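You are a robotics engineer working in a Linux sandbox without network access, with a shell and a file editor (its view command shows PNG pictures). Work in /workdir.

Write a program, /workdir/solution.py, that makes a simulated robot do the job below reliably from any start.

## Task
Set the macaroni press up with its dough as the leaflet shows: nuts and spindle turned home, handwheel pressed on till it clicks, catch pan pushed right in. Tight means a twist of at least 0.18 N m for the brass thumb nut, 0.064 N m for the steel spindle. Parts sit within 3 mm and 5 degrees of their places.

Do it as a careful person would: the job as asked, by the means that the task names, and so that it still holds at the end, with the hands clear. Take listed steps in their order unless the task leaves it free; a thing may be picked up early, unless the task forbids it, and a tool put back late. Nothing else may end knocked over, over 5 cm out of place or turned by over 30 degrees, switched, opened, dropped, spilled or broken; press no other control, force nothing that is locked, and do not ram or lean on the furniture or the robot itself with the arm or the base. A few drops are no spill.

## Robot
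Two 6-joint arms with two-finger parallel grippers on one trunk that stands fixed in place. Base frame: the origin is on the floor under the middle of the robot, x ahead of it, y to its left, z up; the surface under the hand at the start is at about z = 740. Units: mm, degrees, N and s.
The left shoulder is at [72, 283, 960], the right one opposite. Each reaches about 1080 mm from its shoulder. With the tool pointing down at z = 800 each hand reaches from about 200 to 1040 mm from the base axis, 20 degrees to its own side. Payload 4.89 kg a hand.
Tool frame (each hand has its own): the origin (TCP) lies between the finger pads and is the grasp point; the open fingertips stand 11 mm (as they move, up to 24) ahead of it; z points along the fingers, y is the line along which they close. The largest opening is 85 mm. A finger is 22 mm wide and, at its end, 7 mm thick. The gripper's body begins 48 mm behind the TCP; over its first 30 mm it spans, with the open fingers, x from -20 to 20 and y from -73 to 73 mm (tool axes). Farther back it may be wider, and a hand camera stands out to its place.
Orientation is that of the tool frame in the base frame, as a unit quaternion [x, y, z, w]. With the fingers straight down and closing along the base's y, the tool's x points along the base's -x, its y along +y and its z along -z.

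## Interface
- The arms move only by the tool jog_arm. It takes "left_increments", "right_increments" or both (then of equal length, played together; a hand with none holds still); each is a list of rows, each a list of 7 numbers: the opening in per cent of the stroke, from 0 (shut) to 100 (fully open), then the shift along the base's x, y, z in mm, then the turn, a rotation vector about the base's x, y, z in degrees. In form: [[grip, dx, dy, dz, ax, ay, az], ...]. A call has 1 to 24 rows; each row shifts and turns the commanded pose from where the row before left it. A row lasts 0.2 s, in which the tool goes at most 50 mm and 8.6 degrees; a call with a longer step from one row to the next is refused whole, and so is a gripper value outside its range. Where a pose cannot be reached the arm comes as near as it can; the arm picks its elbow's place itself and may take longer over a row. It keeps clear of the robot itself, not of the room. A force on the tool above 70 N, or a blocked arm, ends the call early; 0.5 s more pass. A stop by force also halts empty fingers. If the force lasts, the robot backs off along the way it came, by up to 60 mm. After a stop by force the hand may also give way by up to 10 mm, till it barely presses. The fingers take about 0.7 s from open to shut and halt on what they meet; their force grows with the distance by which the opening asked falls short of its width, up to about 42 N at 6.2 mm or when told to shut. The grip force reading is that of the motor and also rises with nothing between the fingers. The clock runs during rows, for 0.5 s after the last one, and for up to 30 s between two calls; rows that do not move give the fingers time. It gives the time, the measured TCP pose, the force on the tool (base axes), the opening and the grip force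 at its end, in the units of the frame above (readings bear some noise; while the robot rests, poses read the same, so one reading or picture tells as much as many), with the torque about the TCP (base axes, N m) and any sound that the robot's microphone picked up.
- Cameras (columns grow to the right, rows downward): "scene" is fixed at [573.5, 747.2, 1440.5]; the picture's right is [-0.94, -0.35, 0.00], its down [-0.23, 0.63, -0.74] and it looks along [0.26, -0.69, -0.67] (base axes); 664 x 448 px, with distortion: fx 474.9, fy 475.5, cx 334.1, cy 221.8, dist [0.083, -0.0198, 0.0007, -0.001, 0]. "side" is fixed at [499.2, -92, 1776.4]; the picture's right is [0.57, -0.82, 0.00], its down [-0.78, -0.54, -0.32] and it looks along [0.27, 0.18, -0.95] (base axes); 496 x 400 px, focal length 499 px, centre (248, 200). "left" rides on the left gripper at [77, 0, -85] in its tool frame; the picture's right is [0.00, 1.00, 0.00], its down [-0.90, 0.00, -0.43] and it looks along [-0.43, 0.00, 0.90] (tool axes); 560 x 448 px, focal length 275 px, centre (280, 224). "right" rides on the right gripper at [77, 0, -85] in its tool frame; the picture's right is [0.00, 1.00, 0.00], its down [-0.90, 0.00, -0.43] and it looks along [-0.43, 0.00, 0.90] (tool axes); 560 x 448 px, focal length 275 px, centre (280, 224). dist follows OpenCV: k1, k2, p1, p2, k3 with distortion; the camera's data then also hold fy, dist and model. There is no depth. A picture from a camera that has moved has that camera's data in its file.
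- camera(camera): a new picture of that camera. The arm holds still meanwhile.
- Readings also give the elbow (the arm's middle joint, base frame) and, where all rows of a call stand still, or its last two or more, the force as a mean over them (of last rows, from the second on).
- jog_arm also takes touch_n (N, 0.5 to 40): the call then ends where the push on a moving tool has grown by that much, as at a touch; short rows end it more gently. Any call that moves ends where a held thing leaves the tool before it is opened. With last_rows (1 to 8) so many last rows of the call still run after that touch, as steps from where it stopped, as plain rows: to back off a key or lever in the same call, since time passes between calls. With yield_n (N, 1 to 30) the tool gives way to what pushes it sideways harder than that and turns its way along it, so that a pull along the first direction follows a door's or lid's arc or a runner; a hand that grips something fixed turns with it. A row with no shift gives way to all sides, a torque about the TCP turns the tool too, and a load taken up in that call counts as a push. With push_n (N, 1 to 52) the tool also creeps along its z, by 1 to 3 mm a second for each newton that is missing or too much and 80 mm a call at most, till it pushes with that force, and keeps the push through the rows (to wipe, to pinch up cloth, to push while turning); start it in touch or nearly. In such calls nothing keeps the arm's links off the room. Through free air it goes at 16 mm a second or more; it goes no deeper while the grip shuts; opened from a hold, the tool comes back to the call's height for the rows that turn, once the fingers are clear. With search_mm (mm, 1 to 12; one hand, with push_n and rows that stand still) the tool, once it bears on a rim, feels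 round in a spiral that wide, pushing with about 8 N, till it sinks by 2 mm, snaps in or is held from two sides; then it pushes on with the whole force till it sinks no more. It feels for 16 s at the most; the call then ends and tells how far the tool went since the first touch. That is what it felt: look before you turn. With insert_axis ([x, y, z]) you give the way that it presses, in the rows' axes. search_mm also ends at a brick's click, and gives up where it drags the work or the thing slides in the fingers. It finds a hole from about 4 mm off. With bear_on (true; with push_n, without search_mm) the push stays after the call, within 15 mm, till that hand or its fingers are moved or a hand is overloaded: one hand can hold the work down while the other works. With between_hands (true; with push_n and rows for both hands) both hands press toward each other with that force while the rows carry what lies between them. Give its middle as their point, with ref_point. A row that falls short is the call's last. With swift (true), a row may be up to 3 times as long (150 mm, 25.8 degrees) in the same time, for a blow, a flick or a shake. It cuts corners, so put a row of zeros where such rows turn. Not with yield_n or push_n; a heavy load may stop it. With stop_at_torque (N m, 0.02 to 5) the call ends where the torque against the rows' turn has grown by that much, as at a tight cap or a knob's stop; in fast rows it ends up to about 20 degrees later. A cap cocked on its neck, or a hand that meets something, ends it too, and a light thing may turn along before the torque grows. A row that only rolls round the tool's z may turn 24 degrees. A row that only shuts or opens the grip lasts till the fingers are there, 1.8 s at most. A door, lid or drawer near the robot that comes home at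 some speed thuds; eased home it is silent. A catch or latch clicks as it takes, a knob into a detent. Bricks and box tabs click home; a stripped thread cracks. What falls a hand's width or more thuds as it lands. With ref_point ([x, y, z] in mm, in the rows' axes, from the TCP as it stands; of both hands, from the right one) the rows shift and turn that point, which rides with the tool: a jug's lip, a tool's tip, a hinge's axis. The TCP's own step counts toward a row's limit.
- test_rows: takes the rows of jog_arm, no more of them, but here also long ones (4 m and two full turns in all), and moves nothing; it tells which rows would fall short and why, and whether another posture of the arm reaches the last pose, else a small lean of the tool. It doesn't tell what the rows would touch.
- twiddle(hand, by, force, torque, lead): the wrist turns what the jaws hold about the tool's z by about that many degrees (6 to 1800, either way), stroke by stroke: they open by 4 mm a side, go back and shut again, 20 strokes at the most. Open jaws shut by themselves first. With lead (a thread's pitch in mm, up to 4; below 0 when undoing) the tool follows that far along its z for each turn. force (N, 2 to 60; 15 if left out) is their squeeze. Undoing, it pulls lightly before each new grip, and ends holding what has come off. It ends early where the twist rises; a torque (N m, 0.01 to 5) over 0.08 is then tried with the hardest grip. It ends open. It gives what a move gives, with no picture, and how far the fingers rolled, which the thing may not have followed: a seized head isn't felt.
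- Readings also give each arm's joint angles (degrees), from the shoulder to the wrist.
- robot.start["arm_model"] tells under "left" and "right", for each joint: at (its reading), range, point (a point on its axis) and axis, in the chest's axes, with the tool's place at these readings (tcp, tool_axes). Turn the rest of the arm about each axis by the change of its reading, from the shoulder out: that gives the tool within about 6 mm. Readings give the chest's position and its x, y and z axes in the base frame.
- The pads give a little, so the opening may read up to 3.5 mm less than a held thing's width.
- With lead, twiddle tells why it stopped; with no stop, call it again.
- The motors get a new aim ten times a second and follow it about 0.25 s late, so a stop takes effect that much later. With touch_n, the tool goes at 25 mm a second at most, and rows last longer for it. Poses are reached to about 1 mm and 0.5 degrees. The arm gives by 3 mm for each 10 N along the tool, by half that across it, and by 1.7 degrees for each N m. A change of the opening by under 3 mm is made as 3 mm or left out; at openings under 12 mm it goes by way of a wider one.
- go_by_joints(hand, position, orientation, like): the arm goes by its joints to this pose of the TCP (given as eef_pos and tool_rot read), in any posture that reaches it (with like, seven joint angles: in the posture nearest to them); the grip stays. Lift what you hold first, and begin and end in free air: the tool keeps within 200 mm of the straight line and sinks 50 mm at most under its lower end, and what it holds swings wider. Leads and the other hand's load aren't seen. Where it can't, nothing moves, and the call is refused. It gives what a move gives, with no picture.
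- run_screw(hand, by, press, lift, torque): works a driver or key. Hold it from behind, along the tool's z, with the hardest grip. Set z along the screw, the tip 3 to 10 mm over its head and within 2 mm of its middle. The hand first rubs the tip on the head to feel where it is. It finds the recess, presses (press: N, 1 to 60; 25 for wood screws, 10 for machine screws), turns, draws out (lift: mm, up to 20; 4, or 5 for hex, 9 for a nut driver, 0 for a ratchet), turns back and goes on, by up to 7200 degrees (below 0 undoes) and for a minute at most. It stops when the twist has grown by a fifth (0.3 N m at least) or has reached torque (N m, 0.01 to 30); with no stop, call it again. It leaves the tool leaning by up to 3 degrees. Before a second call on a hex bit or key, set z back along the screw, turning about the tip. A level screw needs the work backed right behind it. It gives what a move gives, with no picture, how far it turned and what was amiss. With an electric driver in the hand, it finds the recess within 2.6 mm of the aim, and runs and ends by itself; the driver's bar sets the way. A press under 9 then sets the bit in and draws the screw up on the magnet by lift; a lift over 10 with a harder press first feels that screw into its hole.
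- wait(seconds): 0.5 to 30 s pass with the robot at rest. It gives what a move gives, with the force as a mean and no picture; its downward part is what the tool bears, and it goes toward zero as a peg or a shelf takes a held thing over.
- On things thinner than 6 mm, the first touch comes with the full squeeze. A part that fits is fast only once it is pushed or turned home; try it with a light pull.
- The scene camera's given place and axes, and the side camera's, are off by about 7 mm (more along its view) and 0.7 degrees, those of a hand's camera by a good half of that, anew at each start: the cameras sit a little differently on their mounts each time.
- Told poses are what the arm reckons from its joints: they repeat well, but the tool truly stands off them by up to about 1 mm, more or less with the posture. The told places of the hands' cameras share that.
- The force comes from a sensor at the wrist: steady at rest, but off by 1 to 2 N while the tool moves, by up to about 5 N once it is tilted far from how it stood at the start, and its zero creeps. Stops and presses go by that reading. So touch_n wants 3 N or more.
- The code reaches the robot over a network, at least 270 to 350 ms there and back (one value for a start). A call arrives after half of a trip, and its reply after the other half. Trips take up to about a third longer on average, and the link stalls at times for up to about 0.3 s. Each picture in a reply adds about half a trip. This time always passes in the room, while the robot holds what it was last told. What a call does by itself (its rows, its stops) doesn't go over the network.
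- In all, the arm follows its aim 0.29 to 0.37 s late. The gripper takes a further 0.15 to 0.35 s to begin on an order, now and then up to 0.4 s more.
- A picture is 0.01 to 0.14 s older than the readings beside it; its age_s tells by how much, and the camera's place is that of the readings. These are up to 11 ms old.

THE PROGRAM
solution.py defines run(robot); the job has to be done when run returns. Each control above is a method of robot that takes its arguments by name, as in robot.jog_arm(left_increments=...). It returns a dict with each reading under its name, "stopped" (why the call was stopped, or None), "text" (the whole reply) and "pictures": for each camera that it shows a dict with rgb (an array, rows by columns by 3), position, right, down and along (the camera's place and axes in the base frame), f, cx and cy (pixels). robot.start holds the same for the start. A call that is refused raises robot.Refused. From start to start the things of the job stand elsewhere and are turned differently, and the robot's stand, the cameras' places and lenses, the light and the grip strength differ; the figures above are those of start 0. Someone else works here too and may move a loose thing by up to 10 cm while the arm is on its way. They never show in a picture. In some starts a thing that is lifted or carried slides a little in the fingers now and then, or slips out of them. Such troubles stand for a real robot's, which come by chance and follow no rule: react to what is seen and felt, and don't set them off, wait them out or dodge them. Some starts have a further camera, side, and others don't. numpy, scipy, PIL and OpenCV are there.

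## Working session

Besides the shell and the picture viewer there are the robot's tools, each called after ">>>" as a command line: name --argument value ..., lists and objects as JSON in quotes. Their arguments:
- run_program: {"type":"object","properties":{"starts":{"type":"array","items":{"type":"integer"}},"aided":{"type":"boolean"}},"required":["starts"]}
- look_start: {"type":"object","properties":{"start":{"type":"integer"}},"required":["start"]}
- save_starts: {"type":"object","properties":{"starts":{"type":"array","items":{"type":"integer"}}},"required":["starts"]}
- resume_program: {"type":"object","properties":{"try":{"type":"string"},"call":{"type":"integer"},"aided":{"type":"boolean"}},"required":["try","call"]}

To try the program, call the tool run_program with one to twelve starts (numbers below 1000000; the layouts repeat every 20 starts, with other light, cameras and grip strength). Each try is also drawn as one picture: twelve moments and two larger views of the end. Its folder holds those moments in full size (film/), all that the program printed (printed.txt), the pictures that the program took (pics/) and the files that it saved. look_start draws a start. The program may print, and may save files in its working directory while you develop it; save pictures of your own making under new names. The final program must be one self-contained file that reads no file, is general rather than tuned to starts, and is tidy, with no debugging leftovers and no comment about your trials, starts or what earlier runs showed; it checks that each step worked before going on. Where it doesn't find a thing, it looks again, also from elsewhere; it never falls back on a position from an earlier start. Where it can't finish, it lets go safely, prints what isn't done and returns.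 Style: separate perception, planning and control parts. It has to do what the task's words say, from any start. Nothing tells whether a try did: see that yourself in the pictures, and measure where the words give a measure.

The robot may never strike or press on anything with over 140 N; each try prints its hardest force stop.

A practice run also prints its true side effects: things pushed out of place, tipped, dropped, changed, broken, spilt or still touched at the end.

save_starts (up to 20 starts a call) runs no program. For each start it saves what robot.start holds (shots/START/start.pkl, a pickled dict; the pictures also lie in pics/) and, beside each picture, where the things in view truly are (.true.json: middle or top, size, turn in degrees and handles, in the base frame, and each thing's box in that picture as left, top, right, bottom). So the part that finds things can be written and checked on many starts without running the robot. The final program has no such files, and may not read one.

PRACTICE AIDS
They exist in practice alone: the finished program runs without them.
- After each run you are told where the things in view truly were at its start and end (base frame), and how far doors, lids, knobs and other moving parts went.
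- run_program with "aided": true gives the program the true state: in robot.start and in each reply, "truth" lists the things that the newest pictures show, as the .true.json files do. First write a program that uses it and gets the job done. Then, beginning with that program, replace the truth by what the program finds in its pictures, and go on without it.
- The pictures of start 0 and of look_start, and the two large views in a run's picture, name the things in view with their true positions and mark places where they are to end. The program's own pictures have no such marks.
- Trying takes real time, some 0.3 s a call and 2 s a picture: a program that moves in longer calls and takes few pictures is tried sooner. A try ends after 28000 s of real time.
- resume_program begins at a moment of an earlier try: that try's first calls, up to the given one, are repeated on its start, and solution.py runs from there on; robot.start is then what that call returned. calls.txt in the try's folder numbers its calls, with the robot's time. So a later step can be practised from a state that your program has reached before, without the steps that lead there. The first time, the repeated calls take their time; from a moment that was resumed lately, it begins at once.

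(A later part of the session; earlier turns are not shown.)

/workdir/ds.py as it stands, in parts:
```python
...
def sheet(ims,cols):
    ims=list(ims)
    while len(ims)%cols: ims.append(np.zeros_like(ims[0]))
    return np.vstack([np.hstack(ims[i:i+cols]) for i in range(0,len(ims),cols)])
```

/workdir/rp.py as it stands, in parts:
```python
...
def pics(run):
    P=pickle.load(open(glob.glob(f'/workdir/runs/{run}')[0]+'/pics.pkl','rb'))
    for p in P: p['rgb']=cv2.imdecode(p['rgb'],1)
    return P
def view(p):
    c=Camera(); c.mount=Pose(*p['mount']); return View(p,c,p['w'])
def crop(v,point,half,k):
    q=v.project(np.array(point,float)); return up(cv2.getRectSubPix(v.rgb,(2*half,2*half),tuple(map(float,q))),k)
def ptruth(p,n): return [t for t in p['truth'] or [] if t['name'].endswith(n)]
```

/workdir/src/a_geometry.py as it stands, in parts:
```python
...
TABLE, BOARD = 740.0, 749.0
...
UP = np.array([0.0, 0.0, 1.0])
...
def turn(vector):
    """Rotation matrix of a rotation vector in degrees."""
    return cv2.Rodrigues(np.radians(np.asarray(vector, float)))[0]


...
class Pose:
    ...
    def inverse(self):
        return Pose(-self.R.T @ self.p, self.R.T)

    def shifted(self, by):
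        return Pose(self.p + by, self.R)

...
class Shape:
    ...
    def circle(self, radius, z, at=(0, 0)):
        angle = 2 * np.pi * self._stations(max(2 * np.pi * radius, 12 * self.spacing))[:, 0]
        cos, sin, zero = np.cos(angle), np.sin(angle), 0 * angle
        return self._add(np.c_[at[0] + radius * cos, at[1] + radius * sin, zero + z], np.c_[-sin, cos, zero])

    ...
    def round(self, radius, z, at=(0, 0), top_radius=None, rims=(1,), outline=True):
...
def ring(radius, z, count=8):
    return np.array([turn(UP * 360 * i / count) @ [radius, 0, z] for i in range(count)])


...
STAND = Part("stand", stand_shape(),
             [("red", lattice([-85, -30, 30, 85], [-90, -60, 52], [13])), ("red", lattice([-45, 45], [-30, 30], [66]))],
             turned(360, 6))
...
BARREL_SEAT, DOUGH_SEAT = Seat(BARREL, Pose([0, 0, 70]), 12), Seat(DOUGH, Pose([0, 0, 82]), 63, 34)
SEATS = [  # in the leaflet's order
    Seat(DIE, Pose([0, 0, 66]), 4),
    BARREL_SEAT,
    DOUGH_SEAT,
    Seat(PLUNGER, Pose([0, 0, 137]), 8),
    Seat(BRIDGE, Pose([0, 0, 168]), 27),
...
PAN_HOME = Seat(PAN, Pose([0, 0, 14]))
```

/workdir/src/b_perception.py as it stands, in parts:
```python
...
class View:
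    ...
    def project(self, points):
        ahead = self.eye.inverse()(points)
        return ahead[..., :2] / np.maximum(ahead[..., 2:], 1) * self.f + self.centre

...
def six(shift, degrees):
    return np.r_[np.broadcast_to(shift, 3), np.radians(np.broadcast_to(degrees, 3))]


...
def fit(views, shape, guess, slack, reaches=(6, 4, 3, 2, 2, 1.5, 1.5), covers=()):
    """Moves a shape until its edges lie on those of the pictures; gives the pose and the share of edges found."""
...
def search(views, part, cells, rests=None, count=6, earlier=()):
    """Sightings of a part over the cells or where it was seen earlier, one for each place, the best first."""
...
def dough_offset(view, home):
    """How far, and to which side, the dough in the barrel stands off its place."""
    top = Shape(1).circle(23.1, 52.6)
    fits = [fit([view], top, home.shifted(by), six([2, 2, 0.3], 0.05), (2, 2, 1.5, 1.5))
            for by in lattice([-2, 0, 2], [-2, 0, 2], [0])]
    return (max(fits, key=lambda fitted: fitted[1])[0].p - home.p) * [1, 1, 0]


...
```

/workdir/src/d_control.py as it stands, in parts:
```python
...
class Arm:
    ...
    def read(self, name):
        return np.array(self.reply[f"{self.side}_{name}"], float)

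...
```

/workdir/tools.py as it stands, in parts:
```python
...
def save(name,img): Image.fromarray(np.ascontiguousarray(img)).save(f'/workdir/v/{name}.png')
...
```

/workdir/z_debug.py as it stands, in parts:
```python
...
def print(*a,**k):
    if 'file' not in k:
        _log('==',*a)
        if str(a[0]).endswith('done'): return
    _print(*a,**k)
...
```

```bash
cd /workdir; grep -n "==" runs/032_start208/log.txt | tail -8; cat src/c_planning.py
```

```text
285: 436.3 == bridge: done
367: 593.2 == nut: done
437: 738.9 == nut: done
494: 848.3 == spindle: done
522: 898.2 == handwheel: done
535: 927.1 == pan: a pose is out of reach
561: 999.6 == pan: it is not right in
593:1080.0 == pan: done


# ======================================================================================
# Planning
# ======================================================================================

HIGHEST = 1055.0  # of the TCP, so that the wrist stays under the shelf
FARTHEST = 980.0  # no part is looked for beyond this x
OVER_POSTS = 207.0  # in the stand's frame: at this height a part clears the studs
STANDOFF = 50.0  # from here a hand has its last look at a part
CLEAR = 0.03  # the risk of a pose that is well away from everything
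STILL = np.zeros((1, 3))
WAY_UP = UP * np.array([[0], [15], [35], [70], [120]])
PAN_LAID = Pose([0, -52, 14])  # in the stand's frame: the pan's nose is between the rails
PAN_LIFT = 11.0  # it is carried there over the rails and under the deck
PAN_HOVER = 60.0  # and comes straight down before the deck from this much higher


class Chain:
    """An arm's joints, as the robot describes them."""

    def __init__(self, start, side):
        model = start["arm_model"][side]
        chest = Pose(start["chest position"], np.transpose(start["chest axes"]))
        self.home, self.limits, points, axes = (np.delete(model[key], 2, 0) for key in ("at", "range", "point", "axis"))
        self.points, self.axes = chest(points), unit(axes @ chest.R.T)
        self.tool = chest @ Pose(model["tcp"], np.transpose(model["tool_axes"]))
        self.sense = np.sign(self.axes[5] @ self.tool.axis)

    def _forward(self, angles):
        moved, points, axes = Pose(np.zeros(3)), [], []
        for angle, point, axis in zip(angles - self.home[:5], self.points, self.axes):
            points.append(moved(point))
            axes.append(moved.R @ axis)
            R = turn(axis * angle)
            moved = moved @ Pose(point - R @ point, R)
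        return moved @ self.tool, np.array(points), np.array(axes)

    def posture(self, pose):
        """The wrist's roll about the tool's z and balls that cover the forearm; None if out of reach."""
        angles = self.home[:5]
        for _ in range(15):
            tool, points, axes = self._forward(angles)
            error = np.r_[pose.p - tool.p, 300 * (pose.axis - tool.axis)]
            if np.abs(error).max() < 1:
                break
            step = np.linalg.lstsq(np.c_[np.cross(axes, tool.p - points), 300 * np.cross(axes, tool.axis)].T, error)[0]
            angles = angles + np.degrees(step) / max(1, np.abs(step).max() / 0.5)
        else:
            return None
        roll = wrap(self.sense * self.home[5] + turn_between(tool.R, pose.R) @ tool.axis)
        if abs(roll) > 168 or np.any(angles < self.limits[:5, 0] + 12) or np.any(angles > self.limits[:5, 1] - 12):
            return None
        joints = [points[2], points[3], points[4], tool([0, 0, -242]), tool([0, 0, -190])]
        centres = np.vstack([np.linspace(a, b, 1 + int(np.linalg.norm(b - a) / 40)) for a, b in zip(joints, joints[1:])])
        return roll, np.c_[centres, np.full(len(centres), 52)]

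    def reaches(self, position):
        return self.posture(Pose(position, pointing_down())) is not None

    def within_reach(self, pose):
        """A pose, drawn toward the shoulder as far as the arm needs."""
        inward = unit((self.points[0] - pose.p) * [1, 1, 0])
        return next(filter(self.posture, (pose.shifted(inward * by) for by in range(0, 400, 8))), pose)


class Scene:
    """What is known of the things on the table."""

    def __init__(self):
        self.stand = self.leaflet = self.holder = None
        self.loose = []  # sightings
        self.seated = []
        self.views = []  # from high up, for what the models leave out
        self.misses = []  # the tool poses in which taking a part has just failed
        self.mirages = []  # sightings that a close look did not bear out
        self.dents = []  # the directions in which the dough has given way

    def press(self):
        pieces = [(seat.part.shape, self.stand @ seat.pose) for seat in self.seated]
        return [(STAND.shape, self.stand)] + pieces if self.stand else []

    def note(self, seen):
        """Enters a sighting in place of those that it contradicts."""
        self.loose = [other for other in self.loose if np.linalg.norm(other.middle - seen.middle) > 22] + [seen]
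        if seen.part is SPINDLE and seen.score < GUESSED and seen.pose.tilt < 10 and abs(seen.pose.p[2] - BOARD) < 6:
            self.holder = Pose(seen.pose.p)

    def forget(self, *sightings):
        self.loose = [seen for seen in self.loose if seen not in sightings]

    def settle(self, seat):
        """Enters a part as seated, in place of the guesses at where it may lie."""
        self.loose = [seen for seen in self.loose if seen.part is not seat.part or seen.score < GUESSED]
        self.seated.append(seat)

    def dented(self, tool):
        """How often the dough has given way along the line on which a tool closes."""
        return sum((dent @ tool.R[:, 1]) ** 2 for dent in self.dents)

    def fixtures(self):
        others = [(LEAFLET.shape, self.leaflet), (SIDE_WALL, self.stand and Pose(self.stand.p * [0, 1, 0]))]
        return self.press() + [(shape, pose) for shape, pose in others if pose]

    def solids(self, but=None):
        loose = [(seen.part.shape, seen.pose) for seen in self.loose if seen is not but]
        return self.fixtures() + loose + [(HOLDER.shape, self.holder)] * bool(self.holder)

    def room(self, points):
        """Distances of points from the press, the leaflet and the wall."""
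        return np.min([shape.distances(at.inverse()(points)).min(0) for shape, at in self.fixtures()], axis=0)

    def cells(self, xs, ys):
        """Places where a loose part may be: on the table, on the boards or on a flat top of the press."""
        cells = lattice(xs[xs < FARTHEST], ys, LEVELS)
        return cells[(self.room(cells + UP * 6) > 4) & ((cells[:, 2] <= BOARD) | (self.room(cells - UP * 2) < 0))]

    def cells_round(self, point, reach):
        return self.cells(*(middle + np.arange(-reach, reach, 2.5) for middle in point[:2]))

    def admits(self, seen):
        """Whether a sighting can be that of a loose part."""
        return seen.score > SEEN and seen.middle[0] < FARTHEST and self.room(seen.middle[None])[0] > 0

    def doubted(self, seen):
        """A sighting, marked down for each time that the part was not found there."""
        times = sum(old.part is seen.part and np.linalg.norm(old.middle - seen.middle) < 30 for old in self.mirages)
        return Sighting(seen.part, seen.pose, seen.score * 0.75 ** times)

    def ground(self, points):
        """Height of the table, or of a board if one is there or may be."""
        near, far = ((points * [1, 1, 0] + UP * BOARD)[:, None] + ring(radius, 0, 6) for radius in (5, 22))
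        table, wood = ([has_colour(self.views, around, name) for around in (near, far)] for name in ("table", "wood"))
        return np.where(table[0] - 3 * wood[0] + (table[1] - wood[1]) / 2 > 0.15, TABLE, BOARD)

    def doubt(self, points):
        """Share of the points that pictures show, but never against bare table or board."""
        shown = free = np.zeros(len(points), bool)
        for view in self.views:
            pixels = view.project(points[:, None])
            bare = view.sample(pixels, view.colour("table")) + view.sample(pixels, view.colour("wood")) > 0.4
            shown, free = shown | view.shows(pixels)[:, 0], free | (view.shows(pixels) & bare)[:, 0]
        return np.mean(shown & ~free)

    def risk(self, chain, pose, hand, shifts=STILL, but=None):
        """How near an arm comes to things as its tool is shifted from a pose: 0 far off, 1 or more touching."""
        posture = chain.posture(pose)
        if posture is None:
            return np.inf
        balls = np.vstack([np.c_[pose(hand[:, :3]), hand[:, 3]], posture[1]])
        centres, radii = (balls[:, :3] + shifts[:, None]).reshape(-1, 3), np.tile(balls[:, 3], len(shifts))
        risk = sum(np.exp(-((shape.distances(at.inverse()(centres)) - radii) / (2 + radii / 5)).min(1)).sum()
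                   for shape, at in self.solids(but))
        bottoms = centres[:, 2] - radii
        low, bulky = bottoms < BOARD + 20, (bottoms < TABLE + 130) & (radii > 15)
        if low.any():
            risk += np.exp(-((bottoms[low] - self.ground(centres[low])) / (1 + radii[low] / 8)).min())
        if bulky.any():
            risk += 0.2 * self.doubt(centres[bulky] - UP * radii[bulky, None])
        return risk

    def cost(self, chain, pose, *sweep, roll=0):
        """The risk, and a little more for a wrist that is far from a roll."""
        risk = self.risk(chain, pose, *sweep)
        return risk + 0.05 * ((chain.posture(pose)[0] - roll) / 120) ** 2 if risk < np.inf else risk

    def visit_cost(self, chain, tool, hand, but=None):
        """The cost of taking or leaving a part: the hand comes and goes along its fingers or straight up."""
        back = -tool.axis * np.array([[12], [28], [STANDOFF]])
        if not all(chain.posture(tool.shifted(by)) for by in (back[-1], UP * STANDOFF)):
            return np.inf
        missed = sum(np.exp(-(np.linalg.norm(turn_between(tool.R, miss.R)) / 35) ** 2) for miss in self.misses
                     if np.linalg.norm(tool.p - miss.p) < 30)
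        return self.cost(chain, tool, hand, np.vstack([WAY_UP, back, back[-1] + WAY_UP[2:]]), but) + 0.6 * missed


@dataclass
class Grasp:
    part: Part
    grip: Grip
    hold: Pose  # the tool in the part's frame
    lean: float  # of the tool from the part's axis
    spare: float  # by how much the fingers are opened beyond the part's width
    tool: Pose  # where the part is taken

    @property
    def opening(self):
        return self.grip.width + self.spare

    @property
    def lays(self):
        """Whether it is a grasp of the spindle that serves only to lay it where there is more room."""
        return self.part is SPINDLE and (self.grip.width < 15 or not -35 < self.lean < 65)

    @property
    def hand(self):
        return np.vstack([hand_spheres(self.grip.width), hand_spheres(self.opening)])

    @property
    def fits(self):
        """Whether the pads bear on the part and nothing else of the hand meets it."""
        hand = hand_spheres(self.grip.width + 5)
        pads = self.hold(lattice([-6, 0, 6], [self.grip.width / 2 - 1.5], finger_reach(self.grip.width) - np.r_[3, 8, 15]))
        return (self.part.shape.distances(self.hold(hand[:, :3])) - hand[:, 3]).min() > 0 \
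            and self.part.shape.distances(pads).min() < 0.5

    @property
    def load(self):
        """The hand with the part in it."""
        points = self.hold.inverse()(self.part.shape.edges(np.array([1e4, 0, 0]))[0][::4])
        return np.vstack([hand_spheres(self.grip.width), np.c_[points, np.full(len(points), 12)]])


def lean_cost(pose):
    return 0.25 * ((180 - pose.tilt) / 45) ** 3


def cheapest(options, dear):
    """The least cost and its thing among (cost, thing) pairs, where dear(thing) adds to the cost."""
    least, best = np.inf, None
    for cost, thing in sorted(options, key=lambda option: option[0]):
        if cost >= least:
            break
        cost += dear(thing)
        if cost < least:
            least, best = cost, thing
    return least, best


def grasps(seen, grip, leans):
    """The grasps of a sighted part, each with its cost for a leaning tool, a shallow grip and tight fingers."""
    part = seen.part
    for at in [seen.pose] + [seen.pose @ Pose(UP * part.height, UPSIDE_DOWN)] * part.reversible:
        for spin, lean, short in product(grip.spins, leans, (0, 3, 6)):
            R = pointing_down(spin, lean)
            hold = Pose(grip.middle + R[:, 2] * (grip.depth - short - finger_reach(grip.width)), R)
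            cost = lean_cost(at @ hold) + 0.025 * short ** 2
            if cost < 1.5:
                yield cost, Grasp(part, grip, hold, lean, 20, at @ hold)
                yield cost + 0.15, Grasp(part, grip, hold, lean, 10, at @ hold)


def settings(grasp):
    """Ways to set a held part down, with their costs: upright, so that it tips toward that, or as it lay."""
    hand, part = grasp.hand, grasp.part
    tips = {86: 1.1} if grasp.lays else {0: 0, 30: 0.4, 50: 0.6, 65: 0.8, 75: 1.4, 85: 1.6, 180: 2.7}
    for tip in tips if grasp.lays or abs(grasp.lean) > 60 else (0,):
        R = turn(grasp.hold.R[:, 1] * np.copysign(tip, grasp.lean))
        pose = Pose(-R[:, 2] * [1, 1, 0] * part.height / 2 - UP * part.shape.lowest(R), R)
        drop = max(0, 2 + (hand[:, 3] - (pose @ grasp.hold)(hand[:, :3])[:, 2]).max())
        yield lean_cost(pose @ grasp.hold) + tips[tip] + drop / 6, pose.shifted(UP * drop)


def plan_grasp(scene, chain, seen):
    """A straight grasp or, where that is hard to make, a leaning one to stand the part upright with."""
    part = seen.part
    options = list(grasps(seen, part.grip, [0]))
    if seen.pose.tilt > 12 or part is PAN:
        leans = {0, -128, 128, *range(-165, 181, 15)}
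        grips = [*part.other_grips] + [part.grip] * (part is not DOUGH)
        options += [(cost + 0.3 + min(cost for cost, _ in settings(grasp)), grasp)
                    for grip in grips for cost, grasp in grasps(seen, grip, leans) if grasp.fits]
    return cheapest(options, lambda grasp: scene.visit_cost(chain, grasp.tool, grasp.hand, seen)
                    + 0.8 * (part is DOUGH) * scene.dented(grasp.tool))


def plan_pan_entry(scene, chain, grasp, but=None):
    """Where the held pan comes down before the deck: straight, or with its handle swung aside."""
    handle = np.vstack([grasp.hand, [*grasp.hold.inverse()([0, -64, 13]), 9]])
    options = []
    for yaw in (0, -12, 12, -24, 24):
        R = turn(UP * yaw)
        options.append((abs(yaw) / 200, Pose([0, -47 - 35 * abs(R[1, 0]), PAN_LAID.p[2] + PAN_LIFT] - R[:, 1] * 35, R)))

    def dear(entry):
        tool = scene.stand @ entry @ grasp.hold
        return scene.cost(chain, tool, handle, WAY_UP, but) if chain.posture(tool.shifted(UP * PAN_HOVER)) else np.inf

    return cheapest(options, dear)


def plan_pan_grasp(scene, chain, seen):
    """A grasp of the pan's handle with which it can also be laid between the rails."""
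    def dear(grasp):
        cost = scene.visit_cost(chain, grasp.tool, grasp.hand, seen)
        cost += scene.cost(chain, scene.stand @ PAN_LAID @ grasp.hold, grasp.hand, WAY_UP, seen)
        return cost + plan_pan_entry(scene, chain, grasp, seen)[0] if cost < 5 else cost + 5

    return cheapest(grasps(seen, PAN.grip, range(-40, 41, 5)), dear)


def plan_pan_turn(scene, chain, seen):
    """After how many parts the pan is laid ready: after all, unless the press would then bar the arm's way."""
    costs = {}
    for count in (len(SEATS), 7, 1):
        later = copy(scene)
        later.seated = SEATS[:count]
        later.loose = [other for other in scene.loose if other.part not in [seat.part for seat in later.seated]]
        costs[count] = plan_pan_grasp(later, chain, seen)[0]
        if costs[count] < 0.6:
            break
    return min(costs, key=costs.get)


def plan_pan_push(scene, chain, way):
    """The pose in which shut fingers end when they have pushed the pan's handle in by a given way."""
    options, out = [], -scene.stand.R[:, 1]
    for spin, sideways, outward, aside in product(range(0, 360, 90), range(-40, 41, 10), range(0, 41, 10), (0, -9, 9)):
        R = turn([outward, 0, 0]) @ turn([0, sideways, 0]) @ pointing_down(spin)
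        x, y, z = (lattice([-11, 11], [-8, 8], [finger_reach(0)]) @ R.T).T
        tool = scene.stand @ Pose([aside - x.mean(), -70 - y.max(), 19 - z.min()], R)
        options.append((lean_cost(tool) + abs(aside) / 40, tool))
    sweep = np.vstack([out * np.arange(0, way, 20)[:, None], out * way + WAY_UP, out * 15 + WAY_UP])
    return cheapest(options, lambda tool: scene.cost(chain, tool, hand_spheres(0), sweep))


def plan_seating(scene, chain, grasp, seat):
    """Where a held part is lowered to, turned so that the hand keeps clearest; a screw's has room to turn."""
    hand = np.vstack([hand_spheres(grasp.grip.width + spare) for spare in (0, 14)])

    def dear(place):
        tool = scene.stand @ place @ grasp.hold
        near, high = tool.shifted(UP * seat.hover), tool.shifted(UP * max(seat.hover, OVER_POSTS - place.p[2]))
        if not chain.posture(near):
            return np.inf
        way = np.vstack([np.linspace(tool.p, near.p, 3), np.linspace(near.p, chain.within_reach(high).p, 4)])
        return scene.cost(chain, tool, hand, way - tool.p, roll=-110 if seat.thread else 0)

    return cheapest([(0, seat.pose @ Pose(UP * seat.rest, turn(UP * spin))) for spin in grasp.grip.spins], dear)


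def free_spots(scene, chain, near):
    """Bare, flat places to stand a part on that an arm reaches, the best first."""
    spots = lattice(np.arange(450, 800, 15), near[1] + np.arange(-450, 451, 15), [TABLE, BOARD])
    around = spots[:, None] + np.r_[ring(42, 0, 12), ring(20, 0, 6)]
    bare = np.where(spots[:, 2] == TABLE, *(has_colour(scene.views, around, name) for name in ("table", "wood")))
    room = np.min([shape.distances(at.inverse()(spots + UP * 8)).min(0) for shape, at in scene.solids()], axis=0)
    cost = 4 * (1 - bare) + np.exp((50 - room) / 20) + np.linalg.norm(spots - near, axis=1) / 500
    kept = []
    for index in np.argsort(cost):
        if all(np.linalg.norm(spots[index] - spot) > 35 for _, spot in kept) and chain.reaches(spots[index] + UP * 200):
            kept.append((cost[index], spots[index]))
            if len(kept) == 6:
                break
    return kept


def plan_put_down(scene, chain, grasp, next_chain):
    """Where, and how turned, a held part is set down so that it can be taken anew."""
    def dear(pose):
        cost = scene.visit_cost(chain, pose @ grasp.hold, grasp.hand)
        if cost < 5 and (part is PAN or grasp.lays):
            grip, lean = (PAN.grip, 0) if part is PAN else (SPINDLE.other_grips[0], 45)
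            cost += min(5, cheapest(grasps(Sighting(part, pose, GUESSED), grip, [lean]),
                                    lambda later: scene.visit_cost(next_chain, later.tool, later.hand))[0])
        return cost

    part = grasp.part
    spots = [(0, scene.holder.p)] if part is SPINDLE and not grasp.lays else free_spots(scene, next_chain, grasp.tool.p)
    return cheapest([(spot_cost + cost, Pose(spot, R) @ setting) for spot_cost, spot in spots
                     for cost, setting in settings(grasp) for R in turned(360, 30)], dear)


def first_clear(options, risk, margin):
    """The first option whose risk is under a margin; failing that, the first that is about as good as any."""
    rated = []
    for option in options:
        rated.append((risk(option), option))
        if rated[-1][0] < margin:
            return option
    least = min(value for value, _ in rated)
    return next((option for value, option in rated if value < least + margin / 3), rated[-1][1])


def plan_look(scene, chain, position, yaw, lean, hand):
    """The lowest clear pose at or over a position, as near to a yaw as the wrist can roll."""
    bearing = np.degrees(np.arctan2(*(position - chain.points[0])[1::-1]))
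    R = pointing_down(bearing + np.clip(wrap(yaw - bearing), -155, 155), lean)
    y = max(position[1], scene.stand.p[1] - 460) if scene.stand else position[1]
    poses = (chain.within_reach(Pose([position[0], y, z], R)) for z in np.r_[np.arange(position[2], HIGHEST, 15), HIGHEST])
    return first_clear(poses, lambda pose: scene.risk(chain, pose, hand), CLEAR)


def between(start, end, roll, share):
    """A pose on the way from one to another along which the tool rolls by the given angle."""
    swing = turn_between(start.R, end.R @ turn(-UP * roll))
    return Pose(start.p + share * (end.p - start.p), turn(share * swing) @ start.R @ turn(UP * share * roll))


def plan_route(scene, chain, start, end, roll, hand):
    """The two corners of a way that rises no higher than it needs to, crosses over and comes down."""
    def risk(corners):
        count = 2 + int(max(np.linalg.norm(corners[1].p - corners[0].p) / 25, abs(roll) / 15))
        return max(scene.risk(chain, between(*corners, roll, share), hand) for share in np.linspace(0, 1, count))

    heights = np.r_[np.arange(max(start.p[2], end.p[2]), HIGHEST, 20), max(HIGHEST, end.p[2])]
    return first_clear(([chain.within_reach(pose.shifted(UP * (z - pose.p[2]))) for pose in (start, end)] for z in heights),
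                       risk, 3 * CLEAR)
```

```bash
cd /workdir; for r in runs/032_*; do echo $r $(grep -E "^ *[0-9.]+ +stand " $r/log.txt | awk '{printf "%s ",$NF}'); done; W=200 ./lg.sh 032_start208 870 1090; sed -n 1,125p src/b_perception.py
```

```text
runs/032_start201 0.69 0.69 0.59 0.66 0.72 0.57 0.65 0.65 0.69 0.68 0.71 0.65 0.67 0.68 0.74 0.76 0.54 0.79 0.81 0.71 0.71 0.63 0.63 0.77 0.75 0.78 0.63 0.75
runs/032_start203 0.80 0.79 0.72 0.90 0.84 0.84 0.82 0.70 0.80 0.81 0.79 0.79 0.80 0.80 0.78 0.88 0.89 0.54 0.77 0.79 0.67 0.68 0.74 0.75 0.76 0.80 0.71
runs/032_start204 0.66 0.65 0.60 0.68 0.62 0.51 0.64 0.64 0.65 0.65 0.63 0.62 0.63 0.66 0.65 0.88 0.86 0.58 0.80 0.82 0.80 0.81 0.81 0.81 0.78 0.77 0.60 0.64
runs/032_start207 0.78 0.76 0.75 0.79 0.80 0.72 0.78 0.77 0.64 0.79 0.78 0.80 0.81 0.76 0.77 0.78 0.76 0.81 0.78 0.53 0.66 0.67 0.74 0.74 0.72 0.69 0.69 0.86 0.72 0.72
runs/032_start208 0.77 0.76 0.66 0.76 0.78 0.80 0.77 0.65 0.74 0.74 0.71 0.71 0.77 0.76 0.72 0.75 0.71 0.70 0.52 0.74 0.75 0.76 0.72 0.76 0.76 0.72 0.80 0.78 0.73 0.75 0.75
runs/032_start210 0.66 0.72 0.63 0.64 0.65 0.55 0.61 0.62 0.63 0.63 0.66 0.70 0.65 0.79 0.74 0.53 0.66 0.69 0.75 0.76 0.74 0.75 0.74 0.71 0.63 0.63
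runs/032_start213 0.79 0.79 0.71 0.78 0.77 0.66 0.79 0.79 0.79 0.79 0.78 0.79 0.79 0.87 0.86 0.55 0.69 0.69 0.75 0.78 0.78 0.77 0.79 0.82 0.75 0.76
runs/032_start217 0.69 0.68 0.62 0.68 0.71 0.61 0.69 0.70 0.68 0.69 0.71 0.73 0.69 0.90 0.91 0.58 0.77 0.79 0.68 0.68 0.63 0.66 0.73 0.73 0.77 0.67 0.72
runs/032_start218 0.81 0.81 0.74 0.80 0.86 0.71 0.83 0.82 0.86 0.84 0.82 0.84 0.83 0.87 0.86 0.60 0.82 0.82 0.75 0.75 0.42
runs/032_start219 0.80 0.82 0.74 0.79 0.80 0.64 0.67 0.67 0.68 0.66 0.67 0.69 0.69 0.69 0.78 0.77 0.50 0.67 0.66 0.65 0.67 0.71 0.70 0.68 0.84 0.74 0.75
 870.3 jog r n1 p[ 703.5 -196.2 780.9] roll41 w55.2/0 ff47.6 F[0.6 0.4 0.8] Mz0.01 
 872.4 jog r n6 p[ 703.2 -196.5 805.2] roll41 w55.2/0 ff47.5 F[ 1.1 -0.3 -1.3] Mz-0.01 
 872.4 plan_seating 0.00 [ 0. 0. 244.] y135 t0.0
 878.1 jog r n23 p[ 680.8 16.2 1033.8] roll4 w55.2/0 ff47.6 F[ 0.6 -0.4 -0.8] Mz0.02 
 878.1 look #72 r [ 0. -0.3 -0.1]
 878.1 held handwheel 0.67 [ 0.78 0.07 -1.32 0.16 -0.46 0. ] at [ 679.8 15.6 1017.1] t0 [(682, 17, 1015, 83, 1)]
 878.1 stand [680.6 15.6 740.2] y95 t0.0 0.72
 880.5 jog r n4 p[ 682.1 15.4 1031.5] roll4 w55.2/0 ff47.3 F[0.6 0. 0.5] Mz0.01 
 882.7 jog r n10 {'touch_n': 5.0} p[ 681.8 15.9 1024.4] roll4 w55.2/0 ff47.4 F[ 0.7 0.2 -0.1] Mz0.02 ROW 7 : TOUCH
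 886.1 jog r n3 {'push_n': 10, 'search_mm': 4, 'insert_axis': [0, 0, -1]} p[ 680.1 16. 1015.7] roll4 w55.2/0 ff47.2 F[0.2 1. 1.1] Mz0.02 ROW 3 : it sank and bears again, or is held from two sides
 886.1 lowered handwheel [-1.6 0.1 1.9] [(681, 17, 997, 82, 0)]
 888.2 jog r n6 {'push_n': 18} p[ 680.2 16.2 1015.5] roll4 w55.2/0 ff47.7 F[-0.6 0.2 17.2] Mz0.03 
 890.3 jog r n6 {'push_n': 27} p[ 680.1 16.3 1015.3] roll4 w55.2/0 ff47.5 F[-1.9 -0.6 26. ] Mz0.03 
 892.5 jog r n6 {'push_n': 36} p[ 680. 16.4 1014.3] roll4 w55.2/0 ff47.6 F[-2.3 -2. 35.4] Mz0.0 snap
 894.6 jog r n6 {'push_n': 2, 'yield_n': 3} p[ 679.8 16.3 1014.4] roll4 w55.2/0 ff47.9 F[1.1 0.6 3.1] Mz0.01 
 896.1 jog r n1 p[ 680.3 15.1 1013.3] roll4 w70.8/70 ff0.1 F[ 0.6 0.3 -0.1] Mz0.01 
 898.2 jog r n6 p[ 679.9 15.2 1038.3] roll4 w70.8/70 ff0.0 F[ 1.1 0.3 -0.8] Mz0.0 
 898.2 == handwheel: done
 902.4 jog r n16 p[ 430.3 -419.8 1039.9] roll-21 w85.3/85 ff0.0 F[0.9 0.2 0.1] Mz0.01 
 910.1 jog l n29 p[ 740.3 20.2 1000.2] roll165 w85.3/85 ff0.1 F[ 0.2 -0.4 -1.3] Mz0.01 
 910.1 look #73 l [-0.3 0.2 -0.3]
 913.2 jog l n8 p[ 740.5 21. 1000.2] roll124 w85.3/85 ff0.1 F[ 0. -0.2 -1.6] Mz0.0 
 913.2 look #74 l [-0.3 -0.1 0.1]
 913.2 stand [680.7 17.5 739.9] y96 t0.0 0.80
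 913.2 on press pan 0.76 [733.3 23.2 755.5] y96 t1.0
 913.2 pan on stand [ 0.2 -52.9 15.5] y1 t1.0 [(749, 25, 764, 96, 0)]
 913.2 plan_pan_push 2.43 [767.9 13.2 786. ] y92 t157.7
 913.2 plan_pan_push 0.61 [769. 5.3 786.6] y-95 t144.5
 924.7 jog l n23 p[ 429.1 420.3 1040.3] roll21 w85.3/85 ff0.0 F[-0.4 0.1 -1.2] Mz0.01 
 927.1 jog r n1 p[ 430.4 -419.9 1040. ] roll-21 w0.0/0 ff34.8 F[ 1. 0. -0.4] Mz0.01 
 927.1 == pan: a pose is out of reach
 928.5 jog r n2 p[ 430.4 -419.9 1040. ] roll-21 w0.0/0 ff35.3 F[ 1.1 -0.1 -0.1] Mz0.01 
 935.4 jog r n25 p[ 740.4 22.3 1000. ] roll-133 w85.3/85 ff0.1 F[1.6 0.5 0.7] Mz0.02 
 935.4 look #75 r [-0.3 -0.1 0. ]
 945.6 jog r n39 p[ 739.9 22.6 1029.6] roll146 w85.3/85 ff0.0 F[ 0.7 -0.1 -0.7] Mz0.01 
 945.6 look #76 r [-0.2 -0.3 0.4]
 945.6 stand [679.2 15.9 740.5] y96 t0.0 0.78
 945.6 on press pan 0.74 [730.8 21.9 756.4] y96 t0.6
 945.6 pan on stand [ 0.6 -52. 15.9] y0 t0.6 [(749, 25, 764, 96, 0)]
 945.6 plan_pan_push 1.81 [754.2 48.6 785.2] y96 t140.0
 945.6 plan_pan_push 0.53 [767.6 3.9 787.2] y-95 t144.5
 954.1 jog r n1 p[ 739.9 22.6 1029.6] roll146 w0.0/0 ff38.1 F[ 0.7 -0.3 -0.5] Mz0.0 
 965.4 jog r n47 p[828.6 9.5 822.9] roll-83 w0.0/0 ff38.4 F[1.1 1.1 2.1] Mz0.13 
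 968.8 jog r n12 {'touch_n': 5.0} p[828. 10.7 788. ] roll-84 w0.0/0 ff38.5 F[0.4 0.8 3.4] Mz0.19 
 970.1 jog r n2 p[827.9 10.5 787.5] roll-84 w0.0/0 ff38.3 F[0.5 1. 3.1] Mz0.2 
 978.5 jog r n33 {'touch_n': 6} p[763.5 4.5 787.2] roll-83 w0.0/0 ff38.7 F[4. 0.5 1.3] Mz0.21 
 979.9 jog r n2 p[763.4 4.6 787.1] roll-83 w0.0/0 ff38.0 F[4.1 0.3 1.6] Mz0.2 
 981.8 jog r n5 p[777.4 6.2 786.7] roll-83 w0.0/0 ff39.0 F[1.9 0.9 1.5] Mz0.18 
 984.3 jog r n8 p[777.2 6.1 837.2] roll-83 w0.0/0 ff38.8 F[2. 1.1 0.2] Mz0.19 
 989.1 jog r n19 p[739. 22.4 999.9] roll-132 w85.3/85 ff0.0 F[ 1.6 0.2 -0.2] Mz0.02 
 989.1 look #77 r [-0.5 -0.3 0.2]
 999.6 jog r n39 p[ 738.8 22.4 1031. ] roll145 w85.3/85 ff0.1 F[0.2 1.3 0. ] Mz0.02 
 999.6 look #78 r [-0.3 -0.4 -0.1]
 999.6 stand [679.2 15.8 740.4] y96 t0.0 0.73
 999.6 on press pan 0.52 [681.9 17.6 754.4] y96 t0.2
 999.6 pan on stand [ 1.5 -2.9 14.1] y-0 t0.2 [(698, 21, 764, 98, 0)]
 999.6 == pan: it is not right in
1001.9 jog r n2 p[ 738.8 22.4 1030.9] roll145 w85.3/85 ff0.1 F[ 0.3 0.8 -0.3] Mz0.01 
1009.3 jog r n27 p[ 628.9 -313.9 1044.8] roll-3 w85.3/85 ff0.1 F[0.2 0.6 0.7] Mz0.02 
1009.3 look #79 r [ 0. -0.2 -0.2]
1012.3 jog r n8 p[ 789.8 -284.3 1044.5] roll0 w85.3/85 ff0.1 F[0.6 0.1 0.2] Mz0.02 
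1012.3 look #80 r [-0.1 -0.4 0.2]
1015.4 jog r n8 p[ 708.8 -153.9 1046. ] roll12 w85.3/85 ff0.0 F[0.7 0. 0.1] Mz0.01 
1015.4 look #81 r [ 0.1 -0.3 0. ]
1015.4 search pan [79, 80, 81] ['0.27 [878.8 38.9 750.3] y-72 t4.8', '0.26 [ 637.4 -491.9 739.2] y141 t5.3', '0.24 [ 676.4 -497.2 740.3] y-47 t6.8']
1025.4 jog r n26 p[ 739. 22.6 1000.5] roll-133 w85.3/85 ff0.1 F[ 0.8 -0.4 0.5] Mz0.02 
1025.4 look #82 r [-0.3 -0. -0. ]
1035.7 jog r n39 p[ 738.9 22.3 1030.1] roll146 w85.3/85 ff0.0 F[ 0.4 -0.1 -0.7] Mz0.01 
1035.7 look #83 r [-0.2 -0.4 -0.1]
1035.7 stand [679.3 15.8 740.3] y96 t0.0 0.75
1035.7 on press pan 0.64 [680.5 15.5 754.1] y98 t0.3
1035.7 pan on stand [-0.3 -1.2 13.9] y2 t0.3 [(698, 21, 764, 98, 0)]
1035.7 plan_pan_push 0.31 [764.5 33.2 787. ] y103 t152.0
1035.7 plan_pan_push 0.25 [766.7 12.8 787. ] y-95 t144.5
1041.3 jog r n1 p[ 738.9 22.3 1030.2] roll146 w0.0/0 ff39.0 F[ 0.5 0.1 -0.9] Mz0.01 
1052.7 jog r n47 p[778.7 13. 821.6] roll-82 w0.0/0 ff38.8 F[2.6 0.6 0.9] Mz0.21 
1056.1 jog r n12 {'touch_n': 5.0} p[777.8 14.7 787.3] roll-82 w0.0/0 ff38.0 F[2.2 0.9 2. ] Mz0.2 
1057.4 jog r n2 p[777.9 14.6 787.5] roll-82 w0.0/0 ff38.7 F[2.2 0.8 2.1] Mz0.19 
1060.4 jog r n9 {'touch_n': 6} p[763.6 11. 786.8] roll-82 w0.0/0 ff38.7 F[3.3 0.7 1.7] Mz0.24 ROW 9 : TOUCH
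1062.4 jog r n5 p[778.6 13.7 786.3] roll-82 w0.0/0 ff38.9 F[2.1 1.2 0.6] Mz0.21 
1064.9 jog r n8 p[778.5 13.9 835.9] roll-82 w0.0/0 ff38.6 F[1.8 0.8 0.5] Mz0.17 
1069.6 jog r n19 p[ 738.7 21.7 1001. ] roll-133 w85.3/85 ff0.0 F[ 1.9 0.5 -0.5] Mz0.01 
1069.6 look #84 r [-0.3 -0.1 -0.1]
1080.0 jog r n39 p[ 739.1 21.5 1029.4] roll146 w85.3/85 ff0.0 F[0.9 0.4 0. ] Mz0.02 
1080.0 look #85 r [-0.4 -0.4 0.2]
1080.0 stand [679.2 15.8 740.3] y96 t0.0 0.75
1080.0 on press pan 0.66 [680.3 16. 754.4] y97 t0.7
1080.0 pan on stand [ 0. -1.2 14.1] y1 t0.7 [(698, 21, 764, 98, 0)]
1080.0 == pan: done
1088.8 jog r n30 p[ 430. -420.6 1040.1] roll-21 w85.3/85 ff0.0 F[ 0.7 1.2 -0.2] Mz0.01 
1088.8 END


# ======================================================================================
# Perception
# ======================================================================================

SEEN = 0.42  # the score from which a sighting is believed
SURE = 0.56  # and from which a close one needs no second look
GUESSED = 1.0  # the score of a place where a part was let go or lost: it is looked for there first
NOMINAL_MOUNT = Pose([77.1, 0.0, -85.15], turn([0, -25.52, 0]) @ turn([0, 0, 90]))

# Ranges of log(green), log(red / green) and log(green / blue), each less that of the table.
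COLOURS = dict(
    table=((-0.9, 0.2), (-0.06, 0.09), (-0.1, 0.12)),
    wood=((-0.9, 0.15), (0.09, 0.35), (0.2, 0.6)),
    plain=((-0.9, 0.5), (-0.1, 0.2), (-0.2, 0.25)),
    white=((-0.2, 0.5), (-0.12, 0.05), (-0.2, 0.02)),
    dough=((-0.35, 0.3), (-0.06, 0.115), (0.13, 0.6)),
    shaded_dough=((-1.1, 0.3), (0, 0.3), (0.25, 0.7)),
    brass=((-1.6, 0.4), (-0.15, 0.8), (0.68, 3)),
    red=((-3, 0), (0.5, 2), (-0.2, 0.55)),
    black=((-3, -0.7), (-0.2, 0.3), (-0.3, 0.2)),
    shade=((-4, -0.55), (-0.1, 0.5), (-0.2, 0.7)),
    steel=((-1.1, -0.12), (-0.1, 0.3), (-0.15, 0.24)))


class Camera:
    """A hand camera: where it sits on the tool, as far as that is known."""

    def __init__(self):
        self.mount = NOMINAL_MOUNT


def told_tool_pose(picture):
    axes = np.column_stack([picture["right"], picture["down"], picture["along"]])
    return Pose(picture["position"], Rotation.from_matrix(axes).as_matrix()) @ NOMINAL_MOUNT.inverse()


class View:
    """A picture with the tool pose that it was taken from."""

    def __init__(self, picture, camera, width):
        self.camera = camera
        self.tool = told_tool_pose(picture)
        self.f, self.centre = picture["f"], np.array([picture["cx"], picture["cy"]]) - 0.5
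        self.rgb = picture["rgb"]
        self.image = cv2.GaussianBlur(self.rgb.astype(np.float32), (0, 0), 0.6)
        self.free = self._unhidden_by_hand(width)
        self._colours = {}

    @property
    def eye(self):
        return self.tool @ self.camera.mount

    def _unhidden_by_hand(self, width):
        hand = np.zeros(self.rgb.shape[:2], np.uint8)
        for corners in finger_hulls(width):
            ahead = self.camera.mount.inverse()(corners)
            pixels = ahead[:, :2] / np.maximum(ahead[:, 2:], 5) * self.f + self.centre
            cv2.fillConvexPoly(hand, cv2.convexHull(pixels.astype(np.int32)), 1)
        hand[-55:] = hand[0] = hand[:, 0] = hand[:, -1] = 1
        return cv2.dilate(hand, np.ones((9, 9), np.uint8)) == 0

    @cached_property
    def _tones(self):
        red, green, blue = np.log(self.image + 8).transpose(2, 0, 1)
        tones = np.stack([green, red - green, green - blue], -1)
        pale = self.free & (green > 4.35) & (red > blue) & (tones[..., 1] < 0.22) & (tones[..., 2] < 0.33)
        return tones - np.median(tones[pale if pale.any() else self.free], axis=0)

    def colour(self, name):
        """How well each pixel has a colour, from 0 to 1."""
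        if name == "ribs":
            return self.ribs
        if name not in self._colours:
            low, high = np.array(COLOURS[name]).T
            inside = np.minimum(self._tones - low, high - self._tones) / [0.12, 0.04, 0.04]
            self._colours[name] = np.clip(0.5 + inside, 0, 1).prod(2).astype(np.float32)
        return self._colours[name]

    def _slopes(self, blur):
        du, dv = (cv2.Sobel(self.image, cv2.CV_32F, *order, scale=1 / 8) for order in ((1, 0), (0, 1)))
        return [cv2.GaussianBlur(square.sum(2), (0, 0), blur) for square in (du * du, dv * dv, du * dv)]

    @cached_property
    def grain(self):
        """Cosine and sine of twice the direction across the nearby edge, fading where there is none."""
        uu, vv, uv = self._slopes(1.3)
        return np.stack([uu - vv, 2 * uv], -1) / (uu + vv + 40)[..., None]

    @cached_property
    def ribs(self):
        """How far edges of more than one direction crowd round each pixel, from 0 to 1."""
        uu, vv, uv = self._slopes(1.8)
        return np.clip(np.sqrt(0.51 * (uu + vv) - np.hypot((uu - vv) / 2, uv)) / 4 - 0.75, 0, 1)

    def hint(self, name):
        """Where a thing of this colour may be: the colour close by and an edge not far off."""
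        edge = cv2.dilate((np.linalg.norm(self.grain, axis=2) > 0.5) * self.free.view(np.uint8), np.ones((61, 61)))
        return cv2.dilate(self.colour(name) * self.free, np.ones((9, 9))) * edge

    def project(self, points):
        ahead = self.eye.inverse()(points)
        return ahead[..., :2] / np.maximum(ahead[..., 2:], 1) * self.f + self.centre

    def shows(self, pixels):
        size = np.array(self.free.shape[::-1])
        index = np.clip(np.rint(pixels), 0, size - 1).astype(int)
        return self.free[index[..., 1], index[..., 0]]

    def sample(self, pixels, image=None):
        """Interpolated values at a two-dimensional array of pixels."""
        return np.concatenate([cv2.remap(self.image if image is None else image, rows.astype(np.float32), None,
                                         cv2.INTER_LINEAR, borderMode=cv2.BORDER_REPLICATE)
                               for rows in np.array_split(pixels, 1 + len(pixels) // 30000)])

    def uncovered(self, points, covers):
        """Which points none of the placed shapes hides."""
        return ~np.any([shape.hides(at.inverse()(points), at.inverse()(self.eye.p), margin=1.0) for shape, at in covers], axis=0)


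def expected_edges(view, shape, pose, covers=()):
    """Edge points of a placed shape that a view should show, their pixels and the edges' normals there."""
    points, tangents = shape.edges(pose.inverse()(view.eye.p))
    points, tangents = pose(points), tangents @ pose.R.T
```

```bash
cd /workdir; cat t61.py; cat rp.py; grep -B3 "dough offset" runs/032_start204/log.txt | grep look
```

```text
from rp import *
import re,sys
ims=[]
TOP=Shape(1).round(23.1,(27.5,52.6),rims=(1,),outline=False)
for r in sorted(glob.glob(sys.argv[1])):
    L=open(r+'/log.txt').read().split('\n')
    i=max(k for k,l in enumerate(L) if 'seat check dough' in l)
    n=[int(re.search(r'look #(\d+)',l).group(1)) for l in L[:i] if 'look #' in l][-1]
    P=pics(r.split('/')[-1]); p=P[n]; v=view(p); st=Pose(*p['stand'])
    b,sb=fit([v],BARREL.shape,st@SEATS[1].pose,six([1.5,1.5,.3],.05),(4,3,2,1.5,1.5))
    best=max((fit([v],TOP,(st@SEATS[2].pose).shifted([dx,dy,0]),six([2,2,.3],.05),(2,2,1.5,1.5),[]) for dx in(-2,0,2) for dy in (-2,0,2)),key=lambda f:f[1])
    d=best[0]
    T=v.tool.R
    print(r[-3:],'barrel-stand',((b.p-st.p)@T)[:2].round(1),'dough-stand',((d.p-st.p)@T)[:2].round(1),'|%.1f|'%np.linalg.norm((d.p-st.p)[:2]),'dough-barrel |%.1f|'%np.linalg.norm((d.p-b.p)[:2]),'%.2f %.2f'%(sb,best[1]))
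    ims.append(crop(v,st([0,0,140]),60,3))
save('dough',sheet(ims,5))
from dev import *
def pics(run):
    P=pickle.load(open(glob.glob(f'/workdir/runs/{run}')[0]+'/pics.pkl','rb'))
    for p in P: p['rgb']=cv2.imdecode(p['rgb'],1)
    return P
def view(p):
    c=Camera(); c.mount=Pose(*p['mount']); return View(p,c,p['w'])
def crop(v,point,half,k):
    q=v.project(np.array(point,float)); return up(cv2.getRectSubPix(v.rgb,(2*half,2*half),tuple(map(float,q))),k)
def ptruth(p,n): return [t for t in p['truth'] or [] if t['name'].endswith(n)]
 316.3  look #41 l [-0.1  0.  -0.1]
 336.7  look #42 l [-0.2 -0.2  0. ]
 356.0  look #43 l [-0.5  0.   0.2]
```

```bash
cd /workdir; cat > t71.py <<'EOF'
from rp import *
P=pics('032_start204'); ims=[]
for n in (40,41,42,43):
    p=P[n]; v=view(p); st=Pose(*p['stand'])
    off=dough_offset(v,st@DOUGH_SEAT.pose)
    k=5; c=v.project(st([0,0,140])); im=crop(v,st([0,0,140]),60,k).copy()
    for pt in (st@DOUGH_SEAT.pose).shifted(off)(ring(23.1,52.6,40)):
        q=((v.project(pt)-c)+60)*k; cv2.circle(im,tuple(map(int,q)),1,(255,0,0),-1)
    print(n,off,v.tool.yaw,ptruth(p,'dough'))
    ims.append(im)
save('dough',sheet(ims,2))
EOF
python t71.py
```

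```text
40 [-2.34 -2.73 -0.  ] 128.0617211949933 [{'name': 'pasta dough', 'centre': [670.0, 40.0, 849.0], 'size': [48.0, 48.0, 55.0], 'yaw': 29.0, 'tilt': 180, 'foot_top_z': [822.0, 877.0]}]
41 [-2.31 -2.66 -0.  ] 128.06096643864848 [{'name': 'pasta dough', 'centre': [670.0, 40.0, 849.0], 'size': [48.0, 48.0, 55.0], 'yaw': 29.0, 'tilt': 180, 'foot_top_z': [822.0, 877.0]}]
42 [-1.35  2.68  0.  ] 98.46937005133644 [{'name': 'pasta dough', 'centre': [672.0, 41.0, 849.0], 'size': [48.0, 48.0, 55.0], 'yaw': 31.0, 'tilt': 180, 'foot_top_z': [822.0, 877.0]}]
43 [-1.21 -2.46 -0.  ] 98.48771099758793 [{'name': 'pasta dough', 'centre': [672.0, 40.0, 849.0], 'size': [48.0, 48.0, 55.0], 'yaw': 30.0, 'tilt': 180, 'foot_top_z': [822.0, 877.0]}]
```

View /workdir/v/dough.png

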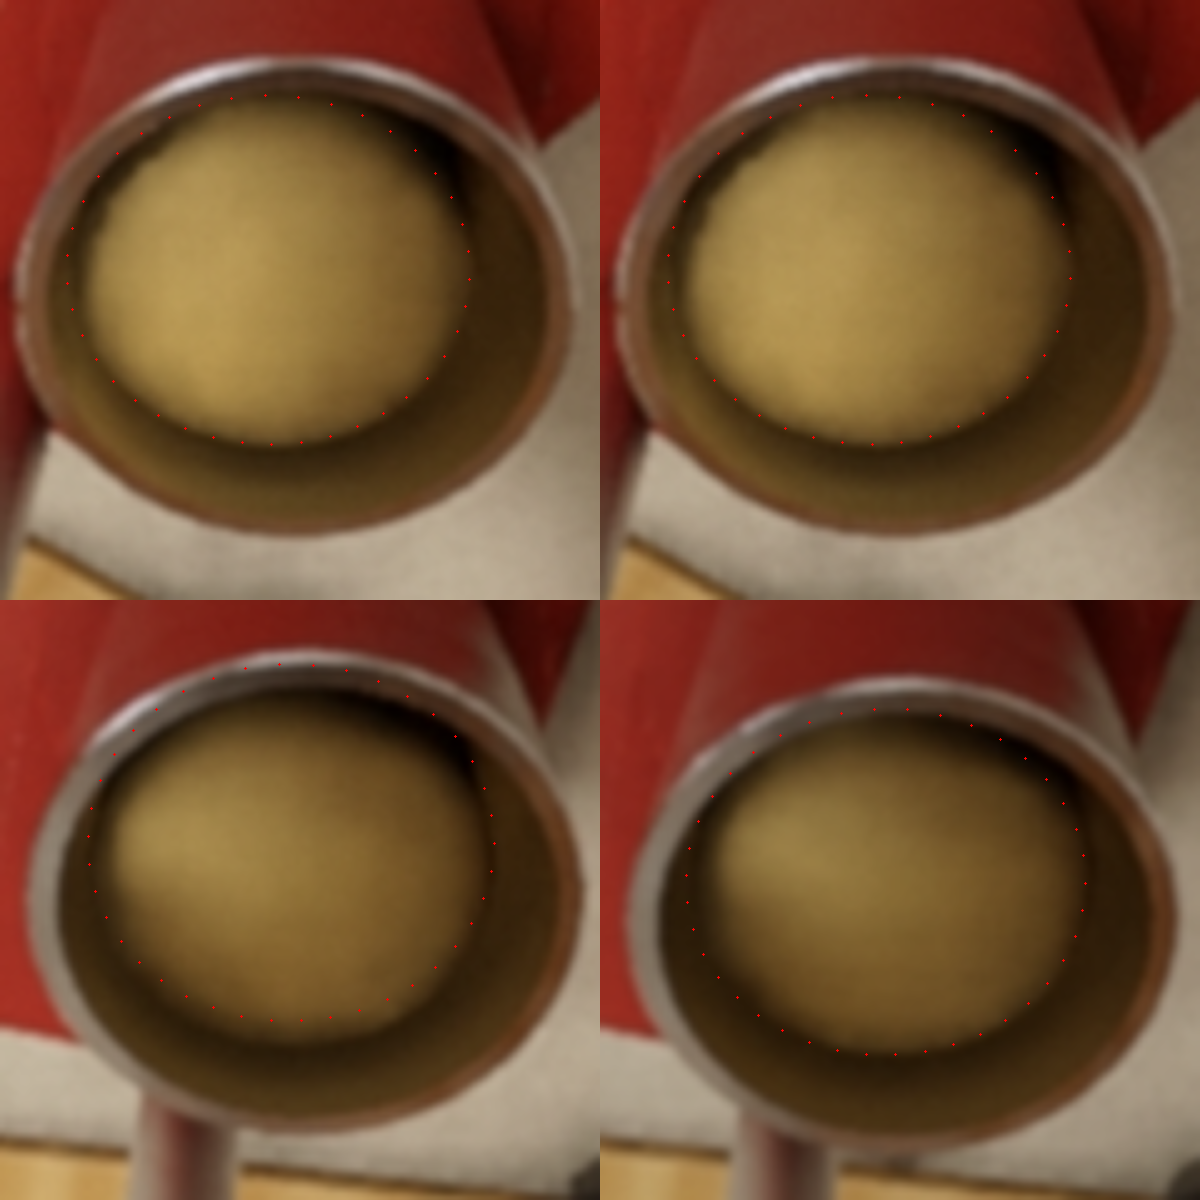

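```bash
cd /workdir; cp -r src src_v6; cat > t72.py <<'EOF'
from rp import *
import re,time
def follow(view,stand,covers):
    guess=Pose([*stand.p[:2],TABLE],turn(UP*stand.yaw))
    slack,reaches=six([2,2,0.5],[0.02,0.02,1]),(5,3,2,1.5,1.5)
    a=fit([view],STAND.shape,guess,slack,reaches,covers)
    moved=[guess@Pose(by,turn(UP*yaw)) for by in ring(6,0,6) for yaw in (-3,3)]
    b=max((fit([view],STAND.shape,g,six([4,4,0.5],[0.02,0.02,3]),(8,)+reaches,covers) for g in moved),key=lambda f:f[1])
    return a,b
for r in sorted(glob.glob(sys.argv[1])):
    L=open(r+'/log.txt').read().split('\n'); P=pics(r.split('/')[-1]); n=None; s=''
    order=[]
    for l in L:
        if 'look #' in l: n=int(re.search(r'look #(\d+)',l).group(1))
        if re.match(r' *[\d.]+ +stand ',l): order.append(n)
    t=time.time()
    for n in order:
        p=P[n]; v=view(p); st=Pose(*p['stand'])
        covers=[(seat.part.shape,st@seat.pose) for seat in SEATS[:p['seated']]]
        if p['held']:
            part=[q.part for q in SEATS+[PAN_HOME] if q.part.name==p['held'][0]][0]
            covers.append((part.shape,v.tool@Pose(*p['held'][1:]).inverse()))
        a,b=follow(v,st,covers)
        d=np.linalg.norm((a[0].p-b[0].p)[:2])
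        if d>1 or b[1]>a[1]+0.03: s+=f'\n   #{n} {a[1]:.2f} {b[1]:.2f} d{d:.1f} {b[0].p.round(1)} y{b[0].yaw:.1f} (was y{a[0].yaw:.1f}) {[(t["centre"],t["yaw"]) for t in ptruth(p,"stand")]}'
    print(r,'%.1fs each'%((time.time()-t)/len(order)),s)
EOF
OMP_NUM_THREADS=1 python t72.py 'runs/032_*'
```

```text
Traceback (most recent call last):
  File "/workdir/t72.py", line 10, in <module>
    for r in sorted(glob.glob(sys.argv[1])):
                              ^^^
NameError: name 'sys' is not defined. Did you forget to import 'sys'?
```

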